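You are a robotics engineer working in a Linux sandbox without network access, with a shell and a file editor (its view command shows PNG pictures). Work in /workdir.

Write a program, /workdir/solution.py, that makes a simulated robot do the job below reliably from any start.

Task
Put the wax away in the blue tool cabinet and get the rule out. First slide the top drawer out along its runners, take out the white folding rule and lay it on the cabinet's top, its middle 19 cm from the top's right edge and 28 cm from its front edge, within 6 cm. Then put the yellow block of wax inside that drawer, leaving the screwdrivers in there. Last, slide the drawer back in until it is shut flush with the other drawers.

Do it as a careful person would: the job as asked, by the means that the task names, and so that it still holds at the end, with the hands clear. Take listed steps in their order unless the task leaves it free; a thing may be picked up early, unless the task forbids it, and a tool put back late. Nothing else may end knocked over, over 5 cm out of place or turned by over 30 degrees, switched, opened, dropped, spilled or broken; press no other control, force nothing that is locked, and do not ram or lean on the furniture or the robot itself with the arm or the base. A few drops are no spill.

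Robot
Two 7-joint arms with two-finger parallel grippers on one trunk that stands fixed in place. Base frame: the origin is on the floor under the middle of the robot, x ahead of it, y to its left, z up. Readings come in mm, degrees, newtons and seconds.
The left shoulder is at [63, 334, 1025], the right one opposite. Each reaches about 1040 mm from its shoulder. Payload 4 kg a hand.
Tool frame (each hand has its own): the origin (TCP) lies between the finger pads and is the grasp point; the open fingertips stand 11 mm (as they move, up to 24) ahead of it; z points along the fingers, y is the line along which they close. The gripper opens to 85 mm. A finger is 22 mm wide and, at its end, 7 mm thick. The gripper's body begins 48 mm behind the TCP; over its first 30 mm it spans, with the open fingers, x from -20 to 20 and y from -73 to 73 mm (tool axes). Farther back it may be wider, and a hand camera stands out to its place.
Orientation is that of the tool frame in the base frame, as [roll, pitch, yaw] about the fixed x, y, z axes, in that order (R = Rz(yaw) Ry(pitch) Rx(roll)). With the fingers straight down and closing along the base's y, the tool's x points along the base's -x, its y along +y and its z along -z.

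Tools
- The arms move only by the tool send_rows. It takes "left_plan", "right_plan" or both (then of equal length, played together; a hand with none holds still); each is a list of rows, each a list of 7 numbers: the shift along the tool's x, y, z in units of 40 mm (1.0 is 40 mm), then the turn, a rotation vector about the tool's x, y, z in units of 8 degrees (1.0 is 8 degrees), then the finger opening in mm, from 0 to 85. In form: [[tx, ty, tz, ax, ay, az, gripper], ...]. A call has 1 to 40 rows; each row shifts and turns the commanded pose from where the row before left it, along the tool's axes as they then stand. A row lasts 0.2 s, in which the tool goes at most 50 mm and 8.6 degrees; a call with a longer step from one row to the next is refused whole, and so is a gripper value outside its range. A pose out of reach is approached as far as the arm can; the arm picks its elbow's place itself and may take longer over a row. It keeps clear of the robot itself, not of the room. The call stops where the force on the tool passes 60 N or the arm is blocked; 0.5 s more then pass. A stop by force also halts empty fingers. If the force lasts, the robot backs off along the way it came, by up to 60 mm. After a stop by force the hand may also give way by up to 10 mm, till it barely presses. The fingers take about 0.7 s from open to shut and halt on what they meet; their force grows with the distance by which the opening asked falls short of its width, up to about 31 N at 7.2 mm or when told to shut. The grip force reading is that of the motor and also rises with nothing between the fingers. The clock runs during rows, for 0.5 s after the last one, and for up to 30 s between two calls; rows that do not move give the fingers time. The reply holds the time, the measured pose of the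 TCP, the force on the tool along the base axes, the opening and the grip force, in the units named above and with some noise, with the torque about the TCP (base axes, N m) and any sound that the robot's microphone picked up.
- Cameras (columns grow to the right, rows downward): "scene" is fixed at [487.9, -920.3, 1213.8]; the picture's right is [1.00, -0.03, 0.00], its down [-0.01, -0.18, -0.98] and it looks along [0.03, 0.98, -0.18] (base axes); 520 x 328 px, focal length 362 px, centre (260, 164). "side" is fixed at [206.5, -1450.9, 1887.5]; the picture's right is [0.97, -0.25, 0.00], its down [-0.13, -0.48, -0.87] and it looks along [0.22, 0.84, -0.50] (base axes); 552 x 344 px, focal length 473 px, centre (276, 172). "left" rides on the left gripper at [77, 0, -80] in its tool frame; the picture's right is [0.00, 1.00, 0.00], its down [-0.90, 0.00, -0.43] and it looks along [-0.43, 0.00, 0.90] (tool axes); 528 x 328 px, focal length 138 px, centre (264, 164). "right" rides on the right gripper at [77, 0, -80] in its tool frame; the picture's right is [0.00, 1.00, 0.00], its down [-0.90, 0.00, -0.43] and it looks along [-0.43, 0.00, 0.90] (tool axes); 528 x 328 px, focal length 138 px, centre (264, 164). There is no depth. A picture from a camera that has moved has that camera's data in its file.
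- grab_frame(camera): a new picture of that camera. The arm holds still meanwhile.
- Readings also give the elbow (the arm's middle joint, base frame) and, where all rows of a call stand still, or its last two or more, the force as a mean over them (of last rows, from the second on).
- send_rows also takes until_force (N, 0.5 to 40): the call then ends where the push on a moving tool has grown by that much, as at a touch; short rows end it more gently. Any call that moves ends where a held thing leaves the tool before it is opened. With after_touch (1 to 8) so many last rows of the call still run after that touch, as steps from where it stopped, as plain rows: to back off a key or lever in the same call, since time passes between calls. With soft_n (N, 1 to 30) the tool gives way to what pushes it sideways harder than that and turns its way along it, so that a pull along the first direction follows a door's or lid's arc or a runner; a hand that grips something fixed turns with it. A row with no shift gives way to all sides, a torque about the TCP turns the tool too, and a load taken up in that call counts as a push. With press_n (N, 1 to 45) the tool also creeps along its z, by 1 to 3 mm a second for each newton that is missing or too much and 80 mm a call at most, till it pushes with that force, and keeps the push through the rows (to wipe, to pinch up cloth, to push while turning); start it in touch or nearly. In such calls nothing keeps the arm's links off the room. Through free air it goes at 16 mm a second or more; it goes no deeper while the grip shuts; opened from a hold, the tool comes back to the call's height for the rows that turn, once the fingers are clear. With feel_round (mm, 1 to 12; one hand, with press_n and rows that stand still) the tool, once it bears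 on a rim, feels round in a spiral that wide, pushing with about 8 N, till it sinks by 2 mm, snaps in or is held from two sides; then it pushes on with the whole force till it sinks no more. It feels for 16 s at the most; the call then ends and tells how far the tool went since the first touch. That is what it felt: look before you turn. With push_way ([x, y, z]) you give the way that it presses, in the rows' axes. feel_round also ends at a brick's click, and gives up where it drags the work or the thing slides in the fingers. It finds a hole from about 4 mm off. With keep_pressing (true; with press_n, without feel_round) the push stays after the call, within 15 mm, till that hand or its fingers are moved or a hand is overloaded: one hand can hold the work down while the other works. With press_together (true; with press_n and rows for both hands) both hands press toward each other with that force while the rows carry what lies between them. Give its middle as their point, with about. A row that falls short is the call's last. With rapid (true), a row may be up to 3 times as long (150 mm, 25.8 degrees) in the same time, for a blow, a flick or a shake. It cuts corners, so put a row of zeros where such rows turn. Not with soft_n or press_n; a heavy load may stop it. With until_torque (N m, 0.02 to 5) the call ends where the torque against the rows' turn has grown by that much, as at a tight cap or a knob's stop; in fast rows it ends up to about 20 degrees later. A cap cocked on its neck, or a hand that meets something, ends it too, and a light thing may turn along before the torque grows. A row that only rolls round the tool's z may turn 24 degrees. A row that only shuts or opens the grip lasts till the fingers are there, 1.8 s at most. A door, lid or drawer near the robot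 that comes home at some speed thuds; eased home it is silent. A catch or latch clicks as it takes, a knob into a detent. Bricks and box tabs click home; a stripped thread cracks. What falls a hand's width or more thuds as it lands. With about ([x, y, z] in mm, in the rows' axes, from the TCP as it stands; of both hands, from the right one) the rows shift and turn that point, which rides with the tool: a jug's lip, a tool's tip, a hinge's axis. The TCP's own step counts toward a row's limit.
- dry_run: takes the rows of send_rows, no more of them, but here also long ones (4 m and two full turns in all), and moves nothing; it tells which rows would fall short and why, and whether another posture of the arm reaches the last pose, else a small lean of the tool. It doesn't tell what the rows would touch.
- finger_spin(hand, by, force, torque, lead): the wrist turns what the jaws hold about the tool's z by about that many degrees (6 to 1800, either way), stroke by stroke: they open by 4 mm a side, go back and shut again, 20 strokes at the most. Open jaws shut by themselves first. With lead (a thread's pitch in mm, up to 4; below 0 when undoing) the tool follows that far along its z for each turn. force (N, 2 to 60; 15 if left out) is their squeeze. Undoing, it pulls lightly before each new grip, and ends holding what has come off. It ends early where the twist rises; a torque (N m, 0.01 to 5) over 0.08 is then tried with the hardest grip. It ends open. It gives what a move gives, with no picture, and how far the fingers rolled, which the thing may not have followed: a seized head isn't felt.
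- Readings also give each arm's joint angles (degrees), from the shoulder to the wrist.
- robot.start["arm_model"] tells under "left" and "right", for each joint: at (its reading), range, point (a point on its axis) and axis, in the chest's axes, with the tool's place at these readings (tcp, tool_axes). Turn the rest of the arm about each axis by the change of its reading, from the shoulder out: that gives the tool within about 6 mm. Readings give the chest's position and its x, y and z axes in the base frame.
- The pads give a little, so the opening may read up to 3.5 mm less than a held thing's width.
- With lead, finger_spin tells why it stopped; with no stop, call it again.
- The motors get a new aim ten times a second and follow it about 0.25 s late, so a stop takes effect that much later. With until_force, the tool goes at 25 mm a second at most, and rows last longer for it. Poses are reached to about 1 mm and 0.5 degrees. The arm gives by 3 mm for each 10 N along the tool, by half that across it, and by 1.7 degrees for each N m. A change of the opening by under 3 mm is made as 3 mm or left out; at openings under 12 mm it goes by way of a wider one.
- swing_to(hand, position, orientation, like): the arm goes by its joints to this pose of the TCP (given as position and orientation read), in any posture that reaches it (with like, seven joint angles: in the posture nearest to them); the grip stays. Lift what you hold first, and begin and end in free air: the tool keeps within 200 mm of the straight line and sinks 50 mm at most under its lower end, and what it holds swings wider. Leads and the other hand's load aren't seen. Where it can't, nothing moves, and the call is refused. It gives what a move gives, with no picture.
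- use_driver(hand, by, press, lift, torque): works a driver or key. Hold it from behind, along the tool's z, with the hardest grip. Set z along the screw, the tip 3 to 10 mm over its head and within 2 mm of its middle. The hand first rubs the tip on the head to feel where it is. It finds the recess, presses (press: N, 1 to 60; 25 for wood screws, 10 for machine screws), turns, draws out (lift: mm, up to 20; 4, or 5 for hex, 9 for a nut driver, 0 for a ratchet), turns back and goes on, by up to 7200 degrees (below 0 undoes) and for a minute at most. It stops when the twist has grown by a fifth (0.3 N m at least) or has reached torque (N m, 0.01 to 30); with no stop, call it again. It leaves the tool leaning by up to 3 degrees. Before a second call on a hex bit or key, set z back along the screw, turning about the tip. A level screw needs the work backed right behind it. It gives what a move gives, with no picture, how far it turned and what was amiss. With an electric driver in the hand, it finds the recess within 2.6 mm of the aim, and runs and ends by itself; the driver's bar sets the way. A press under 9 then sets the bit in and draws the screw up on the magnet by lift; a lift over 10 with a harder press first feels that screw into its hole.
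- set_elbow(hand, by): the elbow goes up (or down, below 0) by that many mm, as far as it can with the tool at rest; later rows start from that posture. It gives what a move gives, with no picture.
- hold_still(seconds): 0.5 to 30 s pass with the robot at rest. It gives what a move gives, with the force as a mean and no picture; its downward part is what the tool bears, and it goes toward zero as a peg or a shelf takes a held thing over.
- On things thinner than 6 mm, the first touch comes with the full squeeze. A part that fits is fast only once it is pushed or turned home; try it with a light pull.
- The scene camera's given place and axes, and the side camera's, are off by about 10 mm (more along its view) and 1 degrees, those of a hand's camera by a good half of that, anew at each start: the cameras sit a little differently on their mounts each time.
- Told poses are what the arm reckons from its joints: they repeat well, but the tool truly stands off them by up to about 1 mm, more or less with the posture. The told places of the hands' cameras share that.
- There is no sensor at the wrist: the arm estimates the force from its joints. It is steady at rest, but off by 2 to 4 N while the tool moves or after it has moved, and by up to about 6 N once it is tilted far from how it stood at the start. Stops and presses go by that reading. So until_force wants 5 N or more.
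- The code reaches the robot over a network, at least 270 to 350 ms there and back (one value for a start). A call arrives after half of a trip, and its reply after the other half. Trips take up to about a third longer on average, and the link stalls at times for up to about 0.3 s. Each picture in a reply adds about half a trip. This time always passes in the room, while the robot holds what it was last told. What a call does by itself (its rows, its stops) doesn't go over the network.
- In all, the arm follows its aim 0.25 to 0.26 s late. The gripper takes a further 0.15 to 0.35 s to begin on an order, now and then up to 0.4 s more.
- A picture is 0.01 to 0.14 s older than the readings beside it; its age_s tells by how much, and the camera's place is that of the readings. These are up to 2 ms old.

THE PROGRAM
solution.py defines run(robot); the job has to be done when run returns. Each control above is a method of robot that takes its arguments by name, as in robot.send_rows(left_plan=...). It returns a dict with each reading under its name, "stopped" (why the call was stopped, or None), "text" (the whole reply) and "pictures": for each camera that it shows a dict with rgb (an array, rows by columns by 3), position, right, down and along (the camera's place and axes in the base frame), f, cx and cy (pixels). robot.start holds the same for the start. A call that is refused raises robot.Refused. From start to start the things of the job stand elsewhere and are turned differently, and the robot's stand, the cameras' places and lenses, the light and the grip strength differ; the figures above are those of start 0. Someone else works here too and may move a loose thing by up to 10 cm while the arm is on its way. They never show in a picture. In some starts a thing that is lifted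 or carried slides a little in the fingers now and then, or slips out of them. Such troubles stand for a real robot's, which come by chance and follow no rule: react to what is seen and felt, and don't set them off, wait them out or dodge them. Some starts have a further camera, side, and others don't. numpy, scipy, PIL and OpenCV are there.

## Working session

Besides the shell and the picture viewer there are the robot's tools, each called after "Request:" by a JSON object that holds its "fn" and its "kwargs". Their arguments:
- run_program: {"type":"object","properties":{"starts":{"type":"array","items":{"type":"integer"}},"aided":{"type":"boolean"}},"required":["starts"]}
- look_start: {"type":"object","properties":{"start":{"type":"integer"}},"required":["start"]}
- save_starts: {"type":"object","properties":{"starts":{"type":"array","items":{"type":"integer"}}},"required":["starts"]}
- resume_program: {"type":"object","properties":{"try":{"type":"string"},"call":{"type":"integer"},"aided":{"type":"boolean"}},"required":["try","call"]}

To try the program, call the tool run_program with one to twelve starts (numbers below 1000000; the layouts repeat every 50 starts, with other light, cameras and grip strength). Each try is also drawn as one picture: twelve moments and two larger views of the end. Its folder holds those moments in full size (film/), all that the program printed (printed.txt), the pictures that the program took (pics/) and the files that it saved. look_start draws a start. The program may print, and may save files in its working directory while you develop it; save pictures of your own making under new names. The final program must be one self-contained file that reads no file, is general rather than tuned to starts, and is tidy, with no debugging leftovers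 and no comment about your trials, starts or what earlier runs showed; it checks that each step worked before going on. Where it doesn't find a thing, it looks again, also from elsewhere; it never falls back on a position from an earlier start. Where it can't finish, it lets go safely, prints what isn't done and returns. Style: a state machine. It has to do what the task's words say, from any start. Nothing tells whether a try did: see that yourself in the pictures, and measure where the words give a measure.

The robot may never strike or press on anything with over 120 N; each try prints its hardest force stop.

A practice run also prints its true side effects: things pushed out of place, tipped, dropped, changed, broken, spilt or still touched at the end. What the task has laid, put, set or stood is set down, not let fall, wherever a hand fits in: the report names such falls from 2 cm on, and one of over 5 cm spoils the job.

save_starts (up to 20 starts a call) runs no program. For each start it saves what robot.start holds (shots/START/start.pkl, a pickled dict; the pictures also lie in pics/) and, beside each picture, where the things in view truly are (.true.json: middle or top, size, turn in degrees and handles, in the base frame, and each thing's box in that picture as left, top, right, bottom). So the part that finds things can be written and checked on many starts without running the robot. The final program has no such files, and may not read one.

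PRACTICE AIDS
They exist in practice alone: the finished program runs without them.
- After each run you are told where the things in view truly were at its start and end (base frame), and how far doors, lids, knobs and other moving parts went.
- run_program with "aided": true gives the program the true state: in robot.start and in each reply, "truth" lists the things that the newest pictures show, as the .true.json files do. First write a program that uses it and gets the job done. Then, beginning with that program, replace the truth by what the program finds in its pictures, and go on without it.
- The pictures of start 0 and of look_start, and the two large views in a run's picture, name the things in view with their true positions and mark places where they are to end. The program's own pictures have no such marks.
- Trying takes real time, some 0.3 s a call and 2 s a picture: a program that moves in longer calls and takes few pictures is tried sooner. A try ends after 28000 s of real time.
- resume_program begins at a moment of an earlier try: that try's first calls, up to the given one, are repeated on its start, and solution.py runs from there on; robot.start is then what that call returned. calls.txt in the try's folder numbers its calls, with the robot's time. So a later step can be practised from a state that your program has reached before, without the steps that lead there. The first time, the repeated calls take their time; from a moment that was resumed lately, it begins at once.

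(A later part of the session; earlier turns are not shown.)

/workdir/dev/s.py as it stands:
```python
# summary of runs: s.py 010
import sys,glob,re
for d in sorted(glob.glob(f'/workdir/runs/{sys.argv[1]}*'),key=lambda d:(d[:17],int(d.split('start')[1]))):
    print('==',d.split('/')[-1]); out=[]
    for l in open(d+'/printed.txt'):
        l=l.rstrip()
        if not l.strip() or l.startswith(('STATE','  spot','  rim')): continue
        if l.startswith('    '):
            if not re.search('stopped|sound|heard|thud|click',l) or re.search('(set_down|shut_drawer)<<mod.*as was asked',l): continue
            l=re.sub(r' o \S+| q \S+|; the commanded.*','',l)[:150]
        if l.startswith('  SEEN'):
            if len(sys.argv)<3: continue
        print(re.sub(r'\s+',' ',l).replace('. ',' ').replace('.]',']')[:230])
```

Request:
{"fn": "run_program", "kwargs": {"starts": [4,54,104], "aided": true}}

```text
start 4: the program ran to its end; ended at 353 s after 55 calls; force stops 0; side effects: none; picture: runs/012_start4/film.png
truly, at the start (base frame, mm): top tool cabinet drawer middle [537.0, -324.0, 841.0], slid to 0.0 (shut 0.0, open 375.0); tool cabinet top top [614.0, -402.0, 960.0], turned -135.0 degrees; beeswax block middle [497.0, -313.0, 971.0], turned 124.0 degrees; safety goggles middle [761.0, -228.0, 997.0], turned -120.0 degrees
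truly, at the end (base frame, mm): top tool cabinet drawer middle [429.0, -217.0, 841.0], slid to 152.5 (shut 0.0, open 375.0); tool cabinet top top [614.0, -402.0, 960.0], turned -135.0 degrees; beeswax block middle [497.0, -313.0, 971.0], turned 124.0 degrees
truly, parts that move: top tool cabinet drawer slides from 0 (shut) to 375 (open) mm: 0 at the start, 0 to 152.5 on the way, 152.5 at the end; second tool cabinet drawer slides from 0 (shut) to 375 (open) mm: 0 at the start, 0 to 0 on the way, 0 at the end; third tool cabinet drawer slides from 0 (shut) to 375 (open) mm: 0 at the start, 0 to 0 on the way, 0 at the end

start 54: the program ran to its end; ended at 331 s after 108 calls; force stops 0; side effects: none; picture: runs/012_start54/film.png
truly, at the start (base frame, mm): top tool cabinet drawer middle [537.0, -324.0, 841.0], slid to 0.0 (shut 0.0, open 375.0); tool cabinet top top [614.0, -402.0, 960.0], turned -135.0 degrees; beeswax block middle [497.0, -313.0, 971.0], turned 124.0 degrees; glue bottle middle [267.0, -904.0, 987.0], turned -135.0 degrees
truly, at the end (base frame, mm): top tool cabinet drawer middle [537.0, -324.0, 841.0], slid to 0.0 (shut 0.0, open 375.0); tool cabinet top top [614.0, -402.0, 960.0], turned -135.0 degrees; beeswax block middle [497.0, -313.0, 971.0], turned 124.0 degrees
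truly, parts that move: top tool cabinet drawer slides from 0 (shut) to 375 (open) mm: 0 at the start, 0 to 0 on the way, 0 at the end

start 104: the program ran to its end; ended at 340 s after 55 calls; force stops 0; side effects: none; picture: runs/012_start104/film.png
truly, at the start (base frame, mm): top tool cabinet drawer middle [537.0, -324.0, 841.0], slid to 0.0 (shut 0.0, open 375.0); tool cabinet top top [614.0, -402.0, 960.0], turned -135.0 degrees; beeswax block middle [497.0, -313.0, 971.0], turned 124.0 degrees; safety goggles middle [761.0, -228.0, 997.0], turned -120.0 degrees
truly, at the end (base frame, mm): top tool cabinet drawer middle [429.0, -217.0, 841.0], slid to 152.3 (shut 0.0, open 375.0); folding rule middle [418.0, -238.0, 816.0], turned -134.0 degrees; tool cabinet top top [614.0, -402.0, 960.0], turned -135.0 degrees; beeswax block middle [497.0, -313.0, 971.0], turned 124.0 degrees
truly, parts that move: top tool cabinet drawer slides from 0 (shut) to 375 (open) mm: 0 at the start, 0 to 152.3 on the way, 152.3 at the end; second tool cabinet drawer slides from 0 (shut) to 375 (open) mm: 0 at the start, 0 to 0 on the way, 0 at the end; third tool cabinet drawer slides from 0 (shut) to 375 (open) mm: 0 at the start, 0 to 0 on the way, 0 at the end
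```

```bash
cd /workdir; python dev/s.py 012 v | uniq -c | cut -c6-200 | awk '/==/{n=0} n++<28'
```

```text
 1 == 012_start4
 1  FRAME [ 613.4 -402.6] -45.19 true ([614.0, -402.0, 960.0], -45.0)
 1  SEEN #6 wax [ 84 -20 971] yaw 123 m0.98 err [-1 0 0] -1 clutter 364 0
 1  OPENING 99.0 98.21537363330123
 1  SEEN #8 rule [-27 -25 816] yaw 46 m0.95 err [-3 -0 0] -0 wax [ 82 -21 971] yaw 122 m0.91 err [-3 0 0] -2 clutter 364 16
 1 PICK_UP: no hand can get at the rule
 1  SEEN #9 rule [-27 -25 816] yaw 46 m0.95 err [-3 -0 0] -0 wax [ 82 -21 971] yaw 122 m0.91 err [-3 0 0] -2 clutter 364 16
 1 PICK_UP: no hand can get at the rule
 1  SEEN #10 rule [-27 -25 816] yaw 46 m0.95 err [-3 -0 0] -0 wax [ 82 -21 971] yaw 122 m0.91 err [-3 0 0] -2 clutter 364 16
 1 PICK_UP: no hand can get at the rule
 1  SEEN #11 rule [-27 -25 816] yaw 46 m0.95 err [-3 -0 0] -0 wax [ 82 -21 971] yaw 122 m0.91 err [-3 0 0] -2 clutter 364 16
 1 PICK_UP: no hand can get at the rule
 1  SEEN #12 rule [-27 -25 816] yaw 46 m0.95 err [-3 -0 0] -0 wax [ 82 -21 971] yaw 122 m0.91 err [-3 0 0] -2 clutter 364 16
 1 PICK_UP: no hand can get at the rule
 1  SEEN #13 rule [-27 -25 816] yaw 46 m0.95 err [-3 -0 0] -0 wax [ 82 -21 971] yaw 122 m0.91 err [-3 0 0] -2 clutter 364 16
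 1 PICK_UP: no hand can get at the rule
 1  SEEN #14 rule [-27 -25 816] yaw 46 m0.95 err [-3 -0 0] -0 wax [ 82 -21 971] yaw 122 m0.91 err [-3 0 0] -2 clutter 364 16
 1 PICK_UP: no hand can get at the rule
 1  SEEN #15 rule [-27 -25 816] yaw 46 m0.95 err [-3 -0 0] -0 wax [ 82 -21 971] yaw 122 m0.91 err [-3 0 0] -2 clutter 364 16
 1 PICK_UP: no hand can get at the rule
 1  SEEN #16 rule [-27 -25 816] yaw 46 m0.95 err [-3 -0 0] -0 wax [ 82 -21 971] yaw 122 m0.91 err [-3 0 0] -2 clutter 364 16
 1 PICK_UP: no hand can get at the rule
 1  SEEN #17 rule [-27 -25 816] yaw 46 m0.95 err [-3 -0 0] -0 wax [ 82 -21 971] yaw 122 m0.91 err [-3 0 0] -2 clutter 364 16
 1 PICK_UP: no hand can get at the rule
 1  SEEN #18 rule [-27 -25 816] yaw 46 m0.95 err [-3 -0 0] -0 wax [ 82 -21 971] yaw 122 m0.91 err [-3 0 0] -2 clutter 364 16
 1 PICK_UP: no hand can get at the rule
 1  SEEN #19 rule [-27 -25 816] yaw 46 m0.95 err [-3 -0 0] -0 wax [ 82 -21 971] yaw 122 m0.91 err [-3 0 0] -2 clutter 364 16
 1 PICK_UP: no hand can get at the rule
 1 == 012_start54
 1  FRAME [ 612.4 -402.9] -44.84 true ([614.0, -402.0, 960.0], -45.0)
 1  SEEN #6 wax [ 84 -18 971] yaw 123 m0.98 err [-1 0 0] -1 clutter 412 0
14 CRACK_DRAWER: the left arm fell short
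 1 Not done: the rule isn't in its place on the top; the wax isn't in the drawer; the drawer hasn't been shut.
 1 == 012_start104
 1  FRAME [ 612.2 -400.6] -44.96 true ([614.0, -402.0, 960.0], -45.0)
 1  SEEN #6 wax [ 84 -19 971] yaw 124 m0.99 err [-2 2 0] 0 clutter 437 0
 1  OPENING 97.0 98.35837633186497
 1  SEEN #8 rule [-25 -23 816] yaw 46 m0.97 err [-2 1 0] 0 wax [ 88 -19 971] yaw 124 m0.97 err [ 1 -0 0] -0 clutter 437 70
 1 PICK_UP: no hand can get at the rule
 1  SEEN #9 rule [-25 -23 816] yaw 46 m0.90 err [-2 1 0] 0 wax [ 87 -19 971] yaw 122 m0.96 err [ 1 -0 0] -2 clutter 437 77
 1 PICK_UP: no hand can get at the rule
 1  SEEN #10 rule [-24 -22 816] yaw 46 m0.97 err [-2 1 0] 0 wax [ 87 -19 971] yaw 124 m0.98 err [ 1 -0 0] -0 clutter 437 77
 1 PICK_UP: no hand can get at the rule
 1  SEEN #11 rule [-25 -23 816] yaw 46 m0.89 err [-2 1 0] 0 wax [ 87 -19 971] yaw 123 m0.97 err [ 1 -0 0] -1 clutter 437 77
 1 PICK_UP: no hand can get at the rule
 1  SEEN #12 rule [-25 -23 816] yaw 46 m0.89 err [-2 1 0] 0 wax [ 87 -19 971] yaw 122 m0.96 err [ 1 -1 0] -2 clutter 437 77
 1 PICK_UP: no hand can get at the rule
 1  SEEN #13 rule [-24 -22 816] yaw 46 m0.97 err [-2 1 0] 0 wax [ 87 -19 971] yaw 124 m0.98 err [ 1 -0 0] -0 clutter 437 71
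 1 PICK_UP: no hand can get at the rule
 1  SEEN #14 rule [-25 -23 816] yaw 46 m0.89 err [-2 1 0] 0 wax [ 88 -19 971] yaw 124 m0.97 err [ 1 -0 0] -0 clutter 437 65
 1 PICK_UP: no hand can get at the rule
 1  SEEN #15 rule [-24 -22 816] yaw 46 m0.97 err [-2 1 0] 0 wax [ 88 -19 971] yaw 124 m0.97 err [ 1 -0 0] -0 clutter 437 65
 1 PICK_UP: no hand can get at the rule
 1  SEEN #16 rule [-25 -23 816] yaw 46 m0.89 err [-2 1 0] 0 wax [ 87 -19 971] yaw 124 m0.97 err [ 1 -0 0] -0 clutter 437 61
 1 PICK_UP: no hand can get at the rule
 1  SEEN #17 rule [-24 -22 816] yaw 46 m0.97 err [-2 1 0] 0 wax [ 87 -19 971] yaw 124 m0.98 err [ 1 -0 0] -0 clutter 437 72
 1 PICK_UP: no hand can get at the rule
 1  SEEN #18 rule [-24 -22 816] yaw 46 m0.97 err [-2 1 0] 0 wax [ 88 -19 971] yaw 123 m0.97 err [ 1 -0 0] -1 clutter 437 70
 1 PICK_UP: no hand can get at the rule
 1  SEEN #19 rule [-24 -22 816] yaw 46 m0.97 err [-2 1 0] 0 wax [ 88 -19 971] yaw 124 m0.97 err [ 1 -0 0] -0 clutter 437 70
 1 PICK_UP: no hand can get at the rule
```

```bash
cd /workdir && cat src/00_head.py src/10_geometry.py src/20_arm.py
```

```text
"""Fetch the folding rule from the tool cabinet's top drawer and put the wax away in it.

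Lengths are in mm, angles in degrees and forces in N. Poses are 4x4 matrices in the base frame.
The cabinet's own frame stands on the floor under the middle of its top's front edge: x leads
into the cabinet, y to the left of someone facing it, and z up.
"""
import functools
import itertools
from dataclasses import dataclass, replace
from enum import Enum, auto

import cv2
import numpy as np
from scipy import ndimage, optimize
from scipy.spatial import cKDTree
from scipy.spatial.transform import Rotation

HANDS = ("left", "right")
X, Y, Z = np.eye(3)

# The cabinet's top: a mat with a low rim round it.
TOP_WIDTH, TOP_DEPTH, TOP_UNDERSIDE_Z = 680.0, 460.0, 932.0
MAT_Z, RIM_Z, RIM_WIDTH = 960.0, 968.0, 12.0
RIM_SEEN_Z = (MAT_Z + RIM_Z) / 2

# The top drawer when it is shut: a pull rail, the front panel and the tray behind it.
RAIL_FRONT_X, PANEL_FRONT_X, PANEL_BACK_X, TRAY_FRONT_X, TRAY_BACK_X = -32.0, 2.0, 18.0, 20.0, 422.0
RAIL_LENGTH, PANEL_WIDTH, TRAY_WIDTH = 578.0, 628.0, 600.0
RAIL_Z, RAIL_HEIGHT, PANEL_TOP_Z, TRAY_Z, TRAY_TOP_Z = 917.0, 24.0, 930.0, 799.0, 905.0
AJAR, DRAWN_OUT = 100.0, 315.0

# Where the rule belongs, in the cabinet's frame, and how far from there it may be left.
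RULE_GOAL = np.array([280.0, 190.0 - TOP_WIDTH / 2])
GOAL_TOLERANCE = 45.0

# The robot.
WRIST_LENGTH = 310.0
ARM_BASE_RADIUS = 57.0
PARK_BEARING, PARK_DISTANCE, PARK_Z = 30.0, 310.0, 1150.0
FINGER_WIDTH, FINGER_LINK_WIDTH = 22.0, 27.0
WIDE_OPEN, RAIL_OPENING = 85, 55

# How much room the hand likes to have, how little it can do with, and the guarded last stretch.
AMPLE_ROOM, LEAST_ROOM = 18.0, 3.0
WAY_STEP, LAST_STEPS = 6.0, 6
LAST_STRETCH = WAY_STEP * LAST_STEPS
HOVER_Z, SURVEY_Z = 1008.0, 1170.0
CARRY_STEP = 26.0
SIDE_TILTS = (0, -12, 12, -21, 21, -28, 28)
WIDE_MARGIN, NARROW_MARGIN = 44, 20
BLOCKED = 1000.0
SETBACKS_ALLOWED = 14


class Setback(Exception):
    """A step has not worked."""


# ---------------------------------------------------------------------------- geometry

def turn(axis, degrees):
    """The pose that turns about a unit axis through the origin."""
    pose = np.eye(4)
    pose[:3, :3] = cv2.Rodrigues(np.radians(degrees) * np.asarray(axis, float))[0]
    return pose


def shift(x=0.0, y=0.0, z=0.0):
    pose = np.eye(4)
    pose[:3, 3] = x, y, z
    return pose


def inverse(pose):
    return np.linalg.inv(pose)


def apply(pose, points):
    return np.asarray(points, float) @ pose[:3, :3].T + pose[:3, 3]


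def rotation_vector(matrix):
    return Rotation.from_matrix(matrix[:3, :3]).as_rotvec(degrees=True)


def heading(vector):
    return np.degrees(np.arctan2(vector[1], vector[0]))


def gap(a, b):
    """Distance and angle between two poses."""
    step = inverse(a) @ b
    return np.linalg.norm(step[:3, 3]), np.linalg.norm(rotation_vector(step))


def line(a, b, step=30.0):
    """Evenly spaced poses on the straight way from a to b, without a."""
    distance, angle = gap(a, b)
    count = max(1, int(np.ceil(max(distance / step, angle / min(step / 3, 8.0)))))
    spin = rotation_vector(inverse(a) @ b)
    return [shift(*(b[:3, 3] - a[:3, 3]) * k / count) @ a @ turn(spin, k / count)
            for k in range(1, count + 1)]


def through(start, waypoints, step=30.0):
    """Poses along straight lines from the start through the waypoints."""
    return [pose for a, b in zip([start] + waypoints, waypoints) for pose in line(a, b, step)]


FINGERS_DOWN = turn(X, 180)
CUBE = np.array(list(itertools.product((-0.5, 0.5), repeat=3)))


@dataclass
class Box:
    pose: np.ndarray
    size: np.ndarray

    @classmethod
    def spanning(cls, xs, ys, zs, frame=np.eye(4)):
        spans = np.array([xs, ys, zs], float)
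        return cls(frame @ shift(*spans.mean(axis=1)), np.ptp(spans, axis=1))

    @property
    def middle(self):
        return self.pose[:3, 3]

    def corners(self):
        return apply(self.pose, CUBE * self.size)

    def surface(self, spacing=12.0):
        """A grid of points on the faces."""
        axes = [np.linspace(-0.5, 0.5, int(np.ceil(s / spacing)) + 1) for s in self.size]
        grid = np.stack(np.meshgrid(*axes), axis=-1).reshape(-1, 3)
        return apply(self.pose, grid[np.abs(grid).max(axis=1) > 0.499] * self.size)

    def distance(self, points):
        """Signed distance of each point from the box."""
        over = np.abs((points - self.middle) @ self.pose[:3, :3]) - self.size / 2
        return np.linalg.norm(np.maximum(over, 0), axis=-1) + np.minimum(over.max(axis=-1), 0)

    def hides(self, eye, points):
        """Whether the box stands between the eye and each of the points."""
        start = (eye - self.middle) @ self.pose[:3, :3]
        rays = (points - eye) @ self.pose[:3, :3] + 1e-9
        near, far = (-self.size / 2 - start) / rays, (self.size / 2 - start) / rays
        enter, leave = np.minimum(near, far).max(axis=-1), np.maximum(near, far).min(axis=-1)
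        return (enter < leave) & (enter < 1) & (leave > 0)


def clearance(points, obstacles):
    return min((obstacle.distance(points).min() for obstacle in obstacles), default=np.inf)


# ---------------------------------------------------------------------------- the arms

PALM = Box.spanning((-20, 20), (-38, 38), (-100, -55))
WRIST_FITTINGS = [Box.spanning((-58, -35), (-20, 20), (-125, -80)),
                  Box.spanning((60, 97), (-15, 15), (-120, -78)),
                  Box.spanning((35, 80), (-48, 48), (-170, -135))]


def finger_swing(opening):
    """How far a finger's links have swung in, in radians."""
    return np.arcsin(37 / 57.5) - np.arcsin((opening / 2 - 5.5) / 57.5)


def fingertip_reach(opening):
    """How far the fingertips stand ahead of the TCP."""
    return 57.5 * np.cos(np.arcsin(37 / 57.5) - finger_swing(opening)) - 33


def finger_links(opening):
    """For each link of the fingers: its two ends in the tool's y and z, its thickness and width."""
    tip, half, swing = fingertip_reach(opening), opening / 2, finger_swing(opening)
    knuckle = (30.6 + 31.8 * np.cos(swing - 0.13), -83.5 + 31.8 * np.sin(swing - 0.13))
    links = [((half + 4, tip - 4), (half + 4, tip - 38), 8, FINGER_WIDTH),
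             ((half + 8, tip - 43), (half + 25.5, tip - 51), 13, FINGER_LINK_WIDTH),
             ((half + 25, tip - 51), knuckle, 15, FINGER_LINK_WIDTH),
             (knuckle, (30.6, -83.5), 15, FINGER_LINK_WIDTH),
             ((13, -77), (half + 7.5, tip - 45), 12, 40)]
    return [(np.multiply(a, (side, 1)), np.multiply(b, (side, 1)), thickness, width)
            for side in (-1, 1) for a, b, thickness, width in links]


def gripper_boxes(opening):
    """The palm and the fingers' links, in the tool frame."""
    return [PALM] + [Box(shift(0, *(a + b) / 2) @ turn(X, heading(b - a)),
                         np.array([width, np.linalg.norm(b - a) + thickness, thickness]))
                     for a, b, thickness, width in finger_links(opening)]


@functools.lru_cache(maxsize=None)
def hand_outline(opening):
    """Points on the surface of the gripper, the wrist and what is mounted on it."""
    fingers = [(x, y + np.sign(y) * thickness / 2 * np.sin(angle), z + thickness / 2 * np.cos(angle))
               for a, b, thickness, width in finger_links(opening) for y, z in np.linspace(a, b, 4)
               for x in (-width / 2, width / 2) for angle in np.linspace(0, np.pi, 7)]
    barrel = [(radius * np.cos(angle), radius * np.sin(angle), z)
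              for angle in np.radians(np.arange(0, 360, 22.5))
              for z in np.arange(-350, -84, 12) for radius in [np.interp(z, (-300, -200), (56, 40))]]
    return np.vstack([fingers, barrel] + [box.surface(14) for box in [PALM] + WRIST_FITTINGS])


class Kinematics:
    """One arm's joints: foretells how it follows a path and lays out paths that suit it."""

    def __init__(self, start, hand):
        model = start["arm_model"][hand]
        chest = shift(*start["chest position"])
        chest[:3, :3] = np.transpose(start["chest axes"])
        self.side = 1 if hand == "left" else -1
        self.rest = np.array(model["at"])
        self.low, self.high = np.transpose(model["range"])
        self.points = apply(chest, model["point"])
        self.axes = np.array(model["axis"]) @ chest[:3, :3].T
        self.axes /= np.linalg.norm(self.axes, axis=1, keepdims=True)
        self.tool = chest @ shift(*model["tcp"])
        self.tool[:3, :3] = Rotation.from_matrix(
            chest[:3, :3] @ np.transpose(model["tool_axes"])).as_matrix()
        self.shoulder = np.array([*self.points[0, :2], self.points[1, 2]])
        self.limbs = np.linalg.norm(np.diff(self.points[1::2], axis=0), axis=1)

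    def forward(self, joints):
        """The tool's pose, and a point on and the direction of each joint's axis."""
        pose, points, axes = np.eye(4), [], []
        for point, axis, angle in zip(self.points, self.axes, joints - self.rest):
            points.append(apply(pose, point))
            axes.append(pose[:3, :3] @ axis)
            link = turn(axis, angle)
            link[:3, 3] = point - link[:3, :3] @ point
            pose = pose @ link
        return pose @ self.tool, np.array(points), np.array(axes)

    def step(self, joints, pose, rounds=8):
        """The joints after the least motion that reaches the pose; None if there is none."""
        for _ in range(rounds):
            tool, points, axes = self.forward(joints)
            error = np.r_[(pose[:3, 3] - tool[:3, 3]) / 300,
                          cv2.Rodrigues(pose[:3, :3] @ tool[:3, :3].T)[0].ravel()]
            if np.abs(error).max() < 3e-3:
                return joints
            jacobian = np.vstack([np.cross(axes, tool[:3, 3] - points).T / 300, axes.T])
            move = jacobian.T @ np.linalg.solve(jacobian @ jacobian.T + 1e-3 * np.eye(6), error)
            move *= min(1.0, 0.4 / np.abs(move).max())
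            joints = np.clip(joints + np.degrees(move), self.low, self.high)
        return None

    def follow(self, joints, path):
        """The joints at the end of a path; None if the arm would fall short on it."""
        for pose in path:
            if joints is not None:
                joints = self.step(joints, pose)
        return joints

    def within_span(self, pose):
        """Whether the upper arm and the forearm can bring the wrist to where the pose needs it."""
        span = np.linalg.norm(apply(pose, -WRIST_LENGTH * Z) - self.shoulder)
        return np.ptp(self.limbs) < span < self.limbs.sum()

    def posture(self, pose):
        """The joints that reach the pose with the elbow up; None if it is out of reach."""
        if not self.within_span(pose):
            return None
        wrist = apply(pose, -WRIST_LENGTH * Z) - self.shoulder
        span, (upper, fore) = np.linalg.norm(wrist), self.limbs
        elbow = np.arccos((span ** 2 - upper ** 2 - fore ** 2) / (2 * upper * fore))
        lean = np.arccos(wrist[2] / span) - np.arcsin(fore * np.sin(elbow) / span)
        joints = np.array([heading(wrist) * np.sign(self.axes[0, 2]), np.degrees(lean), 0,
                           np.degrees(elbow), 0, 0, 0])
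        tool, _, axes = self.forward(joints)
        basis = np.column_stack([np.cross(axes[5], axes[4]), axes[5], axes[4]])
        rest = basis.T @ pose[:3, :3] @ tool[:3, :3].T @ basis
        side = 1.0 if rest[0, 2] >= 0 else -1.0
        joints[4] = heading(side * rest[:2, 2])
        joints[5] = side * np.degrees(np.arccos(np.clip(rest[2, 2], -1, 1)))
        joints[6] = heading(side * rest[2, :2] * (-1, 1)) * np.sign(axes[6] @ axes[4])
        return self.step(joints, pose) if self.slack(joints) > -5 else None

    def slack(self, joints):
        """How far the joints are from their nearest limit."""
        if joints is None:
            return -np.inf
        return min((joints - self.low).min(), (self.high - joints).min())

    def strain(self, joints):
        """A cost that grows as a joint nears its limit or the elbow or the wrist straightens."""
        if joints is None:
            return BLOCKED
        spare = min(self.slack(joints), joints[3] - 14, joints[5] - 14, 95 - abs(joints[4]))
        return max(0.0, 22 - spare) + BLOCKED * (spare < 5)

    def to_polar(self, pose):
        """Bearing, distance and height seen from the shoulder; the tool's lean and its roll."""
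        offset = pose[:3, 3] - self.shoulder
        local = turn(Z, -heading(offset)) @ pose
        axis = np.cross(-Z, local[:3, 2])
        lean = axis / max(np.linalg.norm(axis), 1e-9) * np.degrees(
            np.arctan2(np.linalg.norm(axis), -local[2, 2]))
        roll = heading((turn(lean, -1) @ local)[:3, 0])
        return np.array([heading(offset), np.hypot(*offset[:2]), pose[2, 3], *lean[:2], roll])

    def from_polar(self, polar):
        bearing, distance, height, lean_x, lean_y, roll = polar
        return (shift(*self.shoulder[:2]) @ turn(Z, bearing) @ shift(distance, 0, height)
                @ turn((lean_x, lean_y, 0), 1) @ turn(Z, roll) @ FINGERS_DOWN)

    def arc(self, pose, joints, goal, step=40.0):
        """Poses on a way round the shoulder to the goal that doesn't wind up the wrist."""
        first, last = self.to_polar(pose), self.to_polar(goal)
        first[5] += 360 * round((-self.side * joints[6] - first[5]) / 360)
        knots = [self.from_polar(polar) for polar in np.linspace(first, last, 9)]
        distance, angle = np.max([gap(a, b) for a, b in zip(knots, knots[1:])], axis=0)
        count = max(1, int(np.ceil(8 * max(distance, 5.5 * angle) / step)))
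        return [self.from_polar(polar) for polar in np.linspace(first, last, count + 1)[1:]]

    def viewpoint(self, spot, roll):
        """A pose at or toward the spot, with the fingers as nearly down as the reach allows."""
        bearing, distance, height = self.to_polar(shift(*spot) @ FINGERS_DOWN)[:3]
        poses = [self.from_polar([bearing, np.clip(distance, 300, 760), height, 0, -lean, roll])
                 for lean in range(0, 55, 5)]
        return min(poses, key=lambda pose: max(self.strain(self.posture(pose)), 8))

    def parked_bulk(self):
        """The room that the arm takes up when it is parked."""
        frame = shift(*self.shoulder[:2]) @ turn(Z, self.side * PARK_BEARING)
        return [Box.spanning((-50, 50), (-55, 55), (700, 1520), frame),
                Box.spanning((-70, PARK_DISTANCE + 70), (-100, 100), (PARK_Z - 20, 1520), frame)]


class Arm:
    """Moves one arm and keeps its newest readings."""

    def __init__(self, robot, hand):
        self.robot, self.hand = robot, hand
        self.model = Kinematics(robot.start, hand)
        self.read(robot.start)
        self.opening = WIDE_OPEN
        self.mount = np.eye(4)

    def read(self, reply):
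        self.pose = shift(*reply[f"{self.hand}_position"])
        self.pose[:3, :3] = Rotation.from_euler(
            "xyz", reply[f"{self.hand}_orientation"], degrees=True).as_matrix()
        self.joints = np.array(reply[f"{self.hand}_joint angles"])
        self.force = np.array(reply[f"{self.hand}_ft_force"])
        self.width = reply[f"{self.hand}_width"]
        trace(self, reply)  # DEV
        return reply

    def send(self, path, **options):
        """Run through the poses; returns why the arm stopped early, or None."""
        rows, path = [], through(self.pose, path, 48.0)
        for before, after in zip([self.pose] + path, path):
            step = inverse(before) @ after
            rows.append(np.r_[step[:3, 3] / 40, rotation_vector(step) / 8, self.opening].tolist())
        for first in range(0, len(rows), 40):
            plan = {f"{self.hand}_plan": rows[first:first + 40]}
            reply = self.read(self.robot.send_rows(**plan, **options))
            if reply["stopped"]:
                return reply["stopped"]
            if "out of reach" in reply["text"]:
                raise Setback(f"the {self.hand} arm fell short")
        return None

    def run(self, path, **options):
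        """Run through the poses, which is to happen without a stop."""
        stopped = self.send(path, **options)
        if stopped:
            raise Setback(stopped)

    def move(self, pose, step=30.0, **options):
        self.run(line(self.pose, pose, step), **options)

    def ease(self, waypoints):
        """Go slowly through the waypoints, where the hand is to touch nothing."""
        self.run(through(self.pose, waypoints, 10), until_force=14)

    def settle(self, pose):
        """Make up for what a long move has missed."""
        distance, angle = gap(self.pose, pose)
        if distance > 1.5 or angle > 0.8:
            self.move(pose)

    def travel(self, pose):
        self.run(self.model.arc(self.pose, self.joints, pose))
        self.settle(pose)

    def swing(self, pose):
        """Go to a pose nearby by the joints, into the posture with the elbow up."""
        like = self.model.posture(pose)
        if like is None:
            raise Setback(f"the {self.hand} arm has no posture for its next pose")
        angles = Rotation.from_matrix(pose[:3, :3]).as_euler("xyz", degrees=True)
        reply = self.read(self.robot.swing_to(hand=self.hand, position=pose[:3, 3].tolist(),
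                                              orientation=angles.tolist(), like=like.tolist()))
        if reply["stopped"]:
            raise Setback(reply["stopped"])

    def raise_elbow(self):
        """Bring the elbow back up if it has wandered off to one side."""
        upright = self.model.posture(self.pose)
        if upright is not None:
            now, best = [self.model.forward(joints)[1][3] for joints in (self.joints, upright)]
            if np.linalg.norm(now - best) > 90:
                self.read(self.robot.set_elbow(hand=self.hand, by=best[2] - now[2] + 20))

    def flip_wrist(self, near):
        """Bend the wrist the other way, up in the air near that pose."""
        bearing, roll = self.model.to_polar(near)[[0, 5]]
        poses = [self.model.from_polar([bearing, distance, height, 0, lean, roll])
                 for distance, height, lean in ((545, 1120, -53), (570, 1100, -70))]
        before, after = poses if self.joints[5] > 0 else poses[::-1]
        self.travel(before)
        self.raise_elbow()
        self.swing(after)

    def park(self):
        """Move out of the other arm's way, and untwist the shoulder there."""
        roll = 90 if self.model.side * self.joints[6] < 0 else -90
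        pose = self.model.from_polar([self.model.side * PARK_BEARING, PARK_DISTANCE, PARK_Z, 0, 0, roll])
        if max(gap(self.pose, pose)) > 5:
            path = self.model.arc(self.pose, self.joints, pose)
            self.run([shift(z=min(25 * k, max(0, PARK_Z - p[2, 3]))) @ p for k, p in enumerate(path, 1)])
            if abs(self.joints[2]) > 45:
                self.swing(pose)

    def grip(self, opening, **options):
        self.opening = opening
        self.send([self.pose] * 2, **options)

    def view(self, screens):
        """A new picture from the hand's camera."""
        reply = self.robot.grab_frame(camera=self.hand)
        keep(reply, self.hand, pose=self.pose, width=self.width, mount=self.mount)  # DEV
        return View(reply["pictures"][self.hand], self.mount, self.fingers() + screens)

    def fingers(self):
        return [Box(self.pose @ box.pose, box.size + 8)
                for box in gripper_boxes(round(np.clip(self.width, 0, WIDE_OPEN)))]
```

```bash
cd /workdir && cat src/40_plan.py
```

```text
# ---------------------------------------------------------------------------- planning

class Cabinet:
    """Where the cabinet stands, how far its top drawer is out, and what is in the way."""

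    def __init__(self, frame):
        self.frame = frame
        self.mat = Mat(frame)
        self.things = {}
        self.set_opening(0.0)

    def set_opening(self, opening):
        self.opening = opening
        self.tray = Tray(self.frame, opening)
        drawer = self.frame @ shift(-opening)
        half, top = TOP_WIDTH / 2, (TOP_UNDERSIDE_Z, RIM_Z)
        self.front = self.drawer_front(opening)
        sides = [Box.spanning((TRAY_FRONT_X, TRAY_BACK_X), side * np.array([TRAY_WIDTH, PANEL_WIDTH]),
                              (0, TRAY_TOP_Z), drawer) for side in (-0.5, 0.5)]
        rims = [Box.spanning(xs, ys, top, self.frame) for xs, ys in (
            ((0, RIM_WIDTH), (-half, half)), ((TOP_DEPTH - RIM_WIDTH, TOP_DEPTH), (-half, half)),
            ((0, TOP_DEPTH), (-half, RIM_WIDTH - half)), ((0, TOP_DEPTH), (half - RIM_WIDTH, half)))]
        # The lid ends below the mat, so that fingertips may come down to it.
        lid = Box.spanning((0, TOP_DEPTH), (-half, half), (TOP_UNDERSIDE_Z, MAT_Z - AMPLE_ROOM), self.frame)
        self.parts = self.front + sides + rims + [lid]

    def drawer_front(self, opening):
        """The rail and the panel at that opening."""
        return [Box.spanning(xs, (-width / 2, width / 2), (0, PANEL_TOP_Z), self.frame @ shift(-opening))
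                for xs, width in (((RAIL_FRONT_X, PANEL_FRONT_X), RAIL_LENGTH),
                                  ((PANEL_FRONT_X, PANEL_BACK_X), PANEL_WIDTH))]

    def widest_opening(self, shoulders):
        """How far the drawer can come out without meeting the arms' bases."""
        bases = np.array(shoulders) * (1, 1, 0) + RAIL_Z * Z
        return next((opening - 1 for opening in np.arange(1, DRAWN_OUT)
                     if clearance(bases, self.drawer_front(opening)) < ARM_BASE_RADIUS), DRAWN_OUT)

    def slide(self, inward, leftward=0.0):
        """A shift along the cabinet's axes."""
        return shift(*self.frame[:3, :2] @ (inward, leftward))

    def local(self, points):
        return apply(inverse(self.frame), points)

    def way_up(self, pose, outline):
        """Poses from this one up to above the rim.

        Out of the drawer, the way keeps the outline away from the panel and from the top's edge.
        """
        x, _, z = self.local(apply(pose, outline)).T
        panel_x = TRAY_FRONT_X - self.opening
        in_drawer = z.min() < MAT_Z - 20 and self.local(pose[:3, 3])[0] > panel_x
        way, inward = [pose], 0.0
        for lift in np.arange(WAY_STEP, max(HOVER_Z - z.min(), LAST_STRETCH) + WAY_STEP, WAY_STEP):
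            low = panel_x - x[z + lift < PANEL_TOP_Z + WAY_STEP].min(initial=1e3)
            high = -x[(z + lift > TOP_UNDERSIDE_Z - WAY_STEP)
                      & (z + lift < RIM_Z + WAY_STEP)].max(initial=-1e3)
            if in_drawer:
                room = min((high - low) / 2, AMPLE_ROOM)
                inward = min(max(inward, low + room), high - room)
            way.append(shift(z=lift) @ self.slide(inward) @ pose)
        return way

    def observe(self, view, kinds):
        """Note what the view shows, and return the things of these kinds that are in it."""
        for part in self.parts:
            # Only a part's top counts as a screen, so that a thing at its foot is seen whole.
            depth = min(part.size[2], 40)
            view.screens.append(Box(part.pose @ shift(z=(part.size[2] - depth) / 2),
                                    np.array([*part.size[:2] + 8, depth + 4])))
        floors = [floor for floor in (self.mat, self.tray) if view.eye[2] > floor.z + 60]
        found = {kind: thing for kind in kinds if (thing := find_thing(view, kind, floors))}
        self.things.update(found)
        for floor in floors:
            floor.update(view, self.things.values())
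        return found

    def in_place(self, kind):
        thing = self.things[kind]
        if kind is WAX:
            return thing.floor.z == TRAY_Z
        miss = np.linalg.norm(self.local(thing.middle)[:2] - RULE_GOAL)
        return thing.floor.z == MAT_Z and miss < GOAL_TOLERANCE

    def places(self, kind, size):
        """Costs and poses for setting the thing down where it belongs, well clear of others."""
        if kind is RULE:
            floor = self.mat
            spots = [(np.hypot(*offset) / 2, RULE_GOAL + offset)
                     for offset in ((0, 0), (-22, 0), (22, 0), (0, -22), (0, 22))]
        else:
            floor, middle = self.tray, (TRAY_FRONT_X - self.opening) / 2
            spots = [(abs(x) / 10 + abs(y + 100) / 40, (middle + x, y))
                     for x in (-30, 0, 25) for y in (-190, -100, -10)]
        others = [floor] + [thing for other, thing in self.things.items() if other is not kind]
        footprint = Box(np.eye(4), size * (1, 1, 0.01)).surface(20)
        places = []
        for (cost, spot), yaw in itertools.product(spots, range(0, 360, 15)):
            pose = self.frame @ shift(*spot, floor.z + size[2] / 2) @ turn(Z, yaw)
            room = clearance(apply(pose, footprint), others)
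            places.append((cost + max(0, 130 - room) / 6 + 3 * max(0, 30 - room), pose))
        return places


@dataclass
class Grip:
    """A way to hold a thing: the tool's pose relative to it, as it is taken and once it is held."""
    cost: float
    taken: np.ndarray
    held: np.ndarray
    width: int
    opening: int

    def outline(self, size):
        """Points on the hand and on the held thing, in the tool frame."""
        return np.vstack([hand_outline(self.opening), Box(inverse(self.held), size).surface()])


@functools.lru_cache(maxsize=None)
def grips(size):
    """Every way to take a box of this size off a floor."""
    thing, found = Box(np.eye(4), np.array(size)), []
    for yaw, lean, tilt, offset, margin, lift in itertools.product(
            (0, 90, 180, 270), range(-40, 41, 10), SIDE_TILTS, (0, -25, 25, -50, 50),
            (WIDE_MARGIN, NARROW_MARGIN), (0, 8)):
        length, width = size[:2] if yaw % 180 == 0 else size[1::-1]
        if width > WIDE_OPEN - 20 or abs(offset) > length / 4:
            continue
        opening = min(width + margin, WIDE_OPEN)
        attitude = turn(Y, lean) @ FINGERS_DOWN @ shift(z=-12)
        tips = [(x * FINGER_WIDTH, y * (span + 16), fingertip_reach(span))
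                for span in (width, opening) for x, y, _ in CUBE]
        drop = apply(turn(X, tilt) @ attitude, tips)[:, 2].min()
        pads = turn(Z, yaw) @ shift(offset, 0, 4 + lift - size[2] / 2 - drop)
        outline = hand_outline(opening)
        body = apply(pads @ attitude, outline[outline[:, 2] < -54])
        if thing.distance(body).min() > 10 and body[:, 2].min() > 32 - size[2] / 2:
            cost = (max(-lean / 10, lean / 2) + 1.5 * abs(tilt) + abs(offset) / 2 + 4 * lift
                    + (width + WIDE_MARGIN - opening) / 2)
            found.append(Grip(cost, pads @ turn(X, tilt) @ attitude, pads @ attitude, width, opening))
    return found


@dataclass
class Reach:
    """An arm's way to a thing or a place: poses from the work up to free air."""
    cost: float
    planner: object
    grip: Grip
    way: list


class Planner:
    """Lays out one arm's moves about the cabinet while the other arm is parked."""

    def __init__(self, cabinet, arm, other_arm):
        self.cabinet, self.arm, self.other_arm = cabinet, arm, other_arm
        self.other_bulk = other_arm.model.parked_bulk()

    def crowding(self, points, handled=None):
        """A cost that grows as the points near anything but the handled thing."""
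        cabinet = self.cabinet
        solid = clearance(points, cabinet.parts + self.other_bulk)
        loose = clearance(points, [cabinet.mat, cabinet.tray]
                          + [thing for kind, thing in cabinet.things.items() if kind is not handled])
        if solid < LEAST_ROOM:
            return BLOCKED
        return 20 * max(0, AMPLE_ROOM / solid - 1) + 2 * max(0, AMPLE_ROOM - loose)

    def reach(self, cost, grip, pose, kind, size):
        """Work out how the hand gets to this pose and away; None if it can't."""
        model = self.arm.model
        cost += self.crowding(apply(pose, hand_outline(grip.opening)), kind)
        if cost < BLOCKED:
            cost += model.strain(model.posture(pose))
        if cost >= BLOCKED:
            return None
        outline = grip.outline(size)
        way = self.cabinet.way_up(pose, outline)
        cost += model.strain(model.posture(way[-1]))
        if cost < BLOCKED:
            cost += max(self.crowding(apply(each, outline), kind) for each in way[2::3])
        return Reach(cost, self, grip, way) if cost < BLOCKED else None

    def route(self, pose, joints, waypoints, outline, step=40.0):
        """A path over the clutter to the first waypoint from which the arm can go on; or None."""
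        model = self.arm.model
        arc = model.arc(pose, joints, waypoints[0], step)
        onward = through(waypoints[0], waypoints[1:], 50)
        from_ends = np.minimum(np.arange(len(arc)) + 1, np.arange(len(arc))[::-1])
        paths = []
        for hump, slope in ((0, 0), (30, 1), (60, 1), (60, 0.4), (110, 1), (110, 0.4)):
            path = [shift(z=min(hump, slope * step * k)) @ p for k, p in zip(from_ends, arc)]
            costs = [self.crowding(apply(p, outline)) for p in path]
            if max(costs) < BLOCKED:
                paths.append((sum(costs) + hump / 10, path))
        return next((path for _, path in sorted(paths, key=first)
                     if model.follow(joints, path + onward) is not None), None)

    def plan_placing(self, pose, joints, grip, kind, size, places):
        """The easiest reach for setting the held thing down, and the path to it; or None."""
        model = self.arm.model
        roll = model.to_polar(pose)[5]
        grip = replace(grip, opening=grip.width + NARROW_MARGIN)
        options = []
        for tilt in SIDE_TILTS if kind is WAX else (0,):
            tilting = turn(np.cross(grip.held[:3, 1], Z), tilt)
            tilting = shift(z=-size[2] / 2 - apply(tilting, CUBE * size)[:, 2].min()) @ tilting
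            for cost, place in places:
                tool = place @ tilting @ grip.held
                if model.within_span(tool):
                    cost += 1.5 * abs(tilt) + abs(model.to_polar(tool)[5] - roll) / 25
                    options.append((cost, grip, tool, kind, size))
        for reach in itertools.islice(cheapest_first(options, self.reach), 4):
            path = self.route(pose, joints, [reach.way[-1], reach.way[0]], grip.outline(size), CARRY_STEP)
            if path:
                return reach, path
        return None


def first(pair):
    return pair[0]


def cheapest_first(options, work_out):
    """Work the options out in the order of their first cost, and yield them by their full cost."""
    ready = []
    for option in sorted(options, key=first):
        while ready and ready[0].cost <= option[0] + 2:
            yield ready.pop(0)
        if reach := work_out(*option):
            ready = sorted(ready + [reach], key=lambda each: each.cost)
    yield from ready


def plan_taking(planners, kind, thing, places, failures):
    """The easiest reach for taking the thing such that it can be set down; or None.

    Grasps like those that have failed are tried last.
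    """
    def work_out(cost, planner, grip):
        pose = thing.pose @ grip.taken
        cost += 25 * sum(max(gap(pose, failure)) < 15 for failure in failures)
        return planner.reach(cost, grip, pose, kind, thing.size)

    def transfers():
        options = [(grip.cost, planner, grip) for grip in grips(tuple(thing.size)) for planner in planners]
        for taking in cheapest_first(options, work_out):
            hover, planner = taking.way[-1], taking.planner
            placing = planner.plan_placing(hover, planner.arm.model.posture(hover), taking.grip,
                                           kind, thing.size, places)
            if placing:
                yield taking.cost + placing[0].cost, taking

    return min(itertools.islice(transfers(), 5), key=first, default=(None, None))[1]


def plan_rail_grip(planners, cabinet):
    """The arm and the pose for pinching the rail from the front, above and below; or None."""
    options = []
    for planner, y, yaw, roll in itertools.product(
            planners, range(-240, 241, 40), range(-50, 51, 10), (90, -90)):
        model = planner.arm.model
        pose = (cabinet.frame @ shift(RAIL_FRONT_X - 5, y, RAIL_Z)
                @ turn(Y, 10) @ turn(Z, yaw) @ turn(Y, 90) @ turn(Z, roll))
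        pulled = cabinet.slide(-AJAR - 45) @ pose
        postures = [model.posture(pose), model.posture(pulled)]
        slack = min(map(model.slack, postures))
        if slack > 4 and apply(pulled, -WRIST_LENGTH * Z)[0] > 50:
            twist = max(abs(joints[4]) for joints in postures)
            rolling = abs(model.to_polar(pose)[5] - model.to_polar(planner.arm.pose)[5])
            options.append((twist / 5 + (abs(y) + rolling) / 100 - min(slack, 15),
                            (planner, cabinet.slide(-cabinet.opening) @ pose)))
    return min(options, key=first, default=(None, None))[1]


def plan_stroke(planners, cabinet, attitudes, openings):
    """The arm and the pose for leading the drawer from above between two openings; or None.

    The attitudes, in the cabinet's frame, and the pose returned are those at the shut drawer.
    """
    options = []
    for planner, y, attitude in itertools.product(planners, range(-240, 241, 30), attitudes):
        model, pose = planner.arm.model, cabinet.frame @ shift(y=y) @ attitude
        cost = abs(y) / 40 + gap(planner.arm.pose, pose)[0] / 100
        for opening, height in itertools.product(openings, (0, 130)):
            end = shift(z=height) @ cabinet.slide(-opening) @ pose
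            room = clearance(apply(end, hand_outline(WIDE_OPEN)), planner.other_bulk + [cabinet.mat])
            cost += model.strain(model.posture(end)) + max(0, 40 - room)
        if cost < BLOCKED:
            options.append((cost, (planner, pose)))
    return min(options, key=first, default=(None, None))[1]
```

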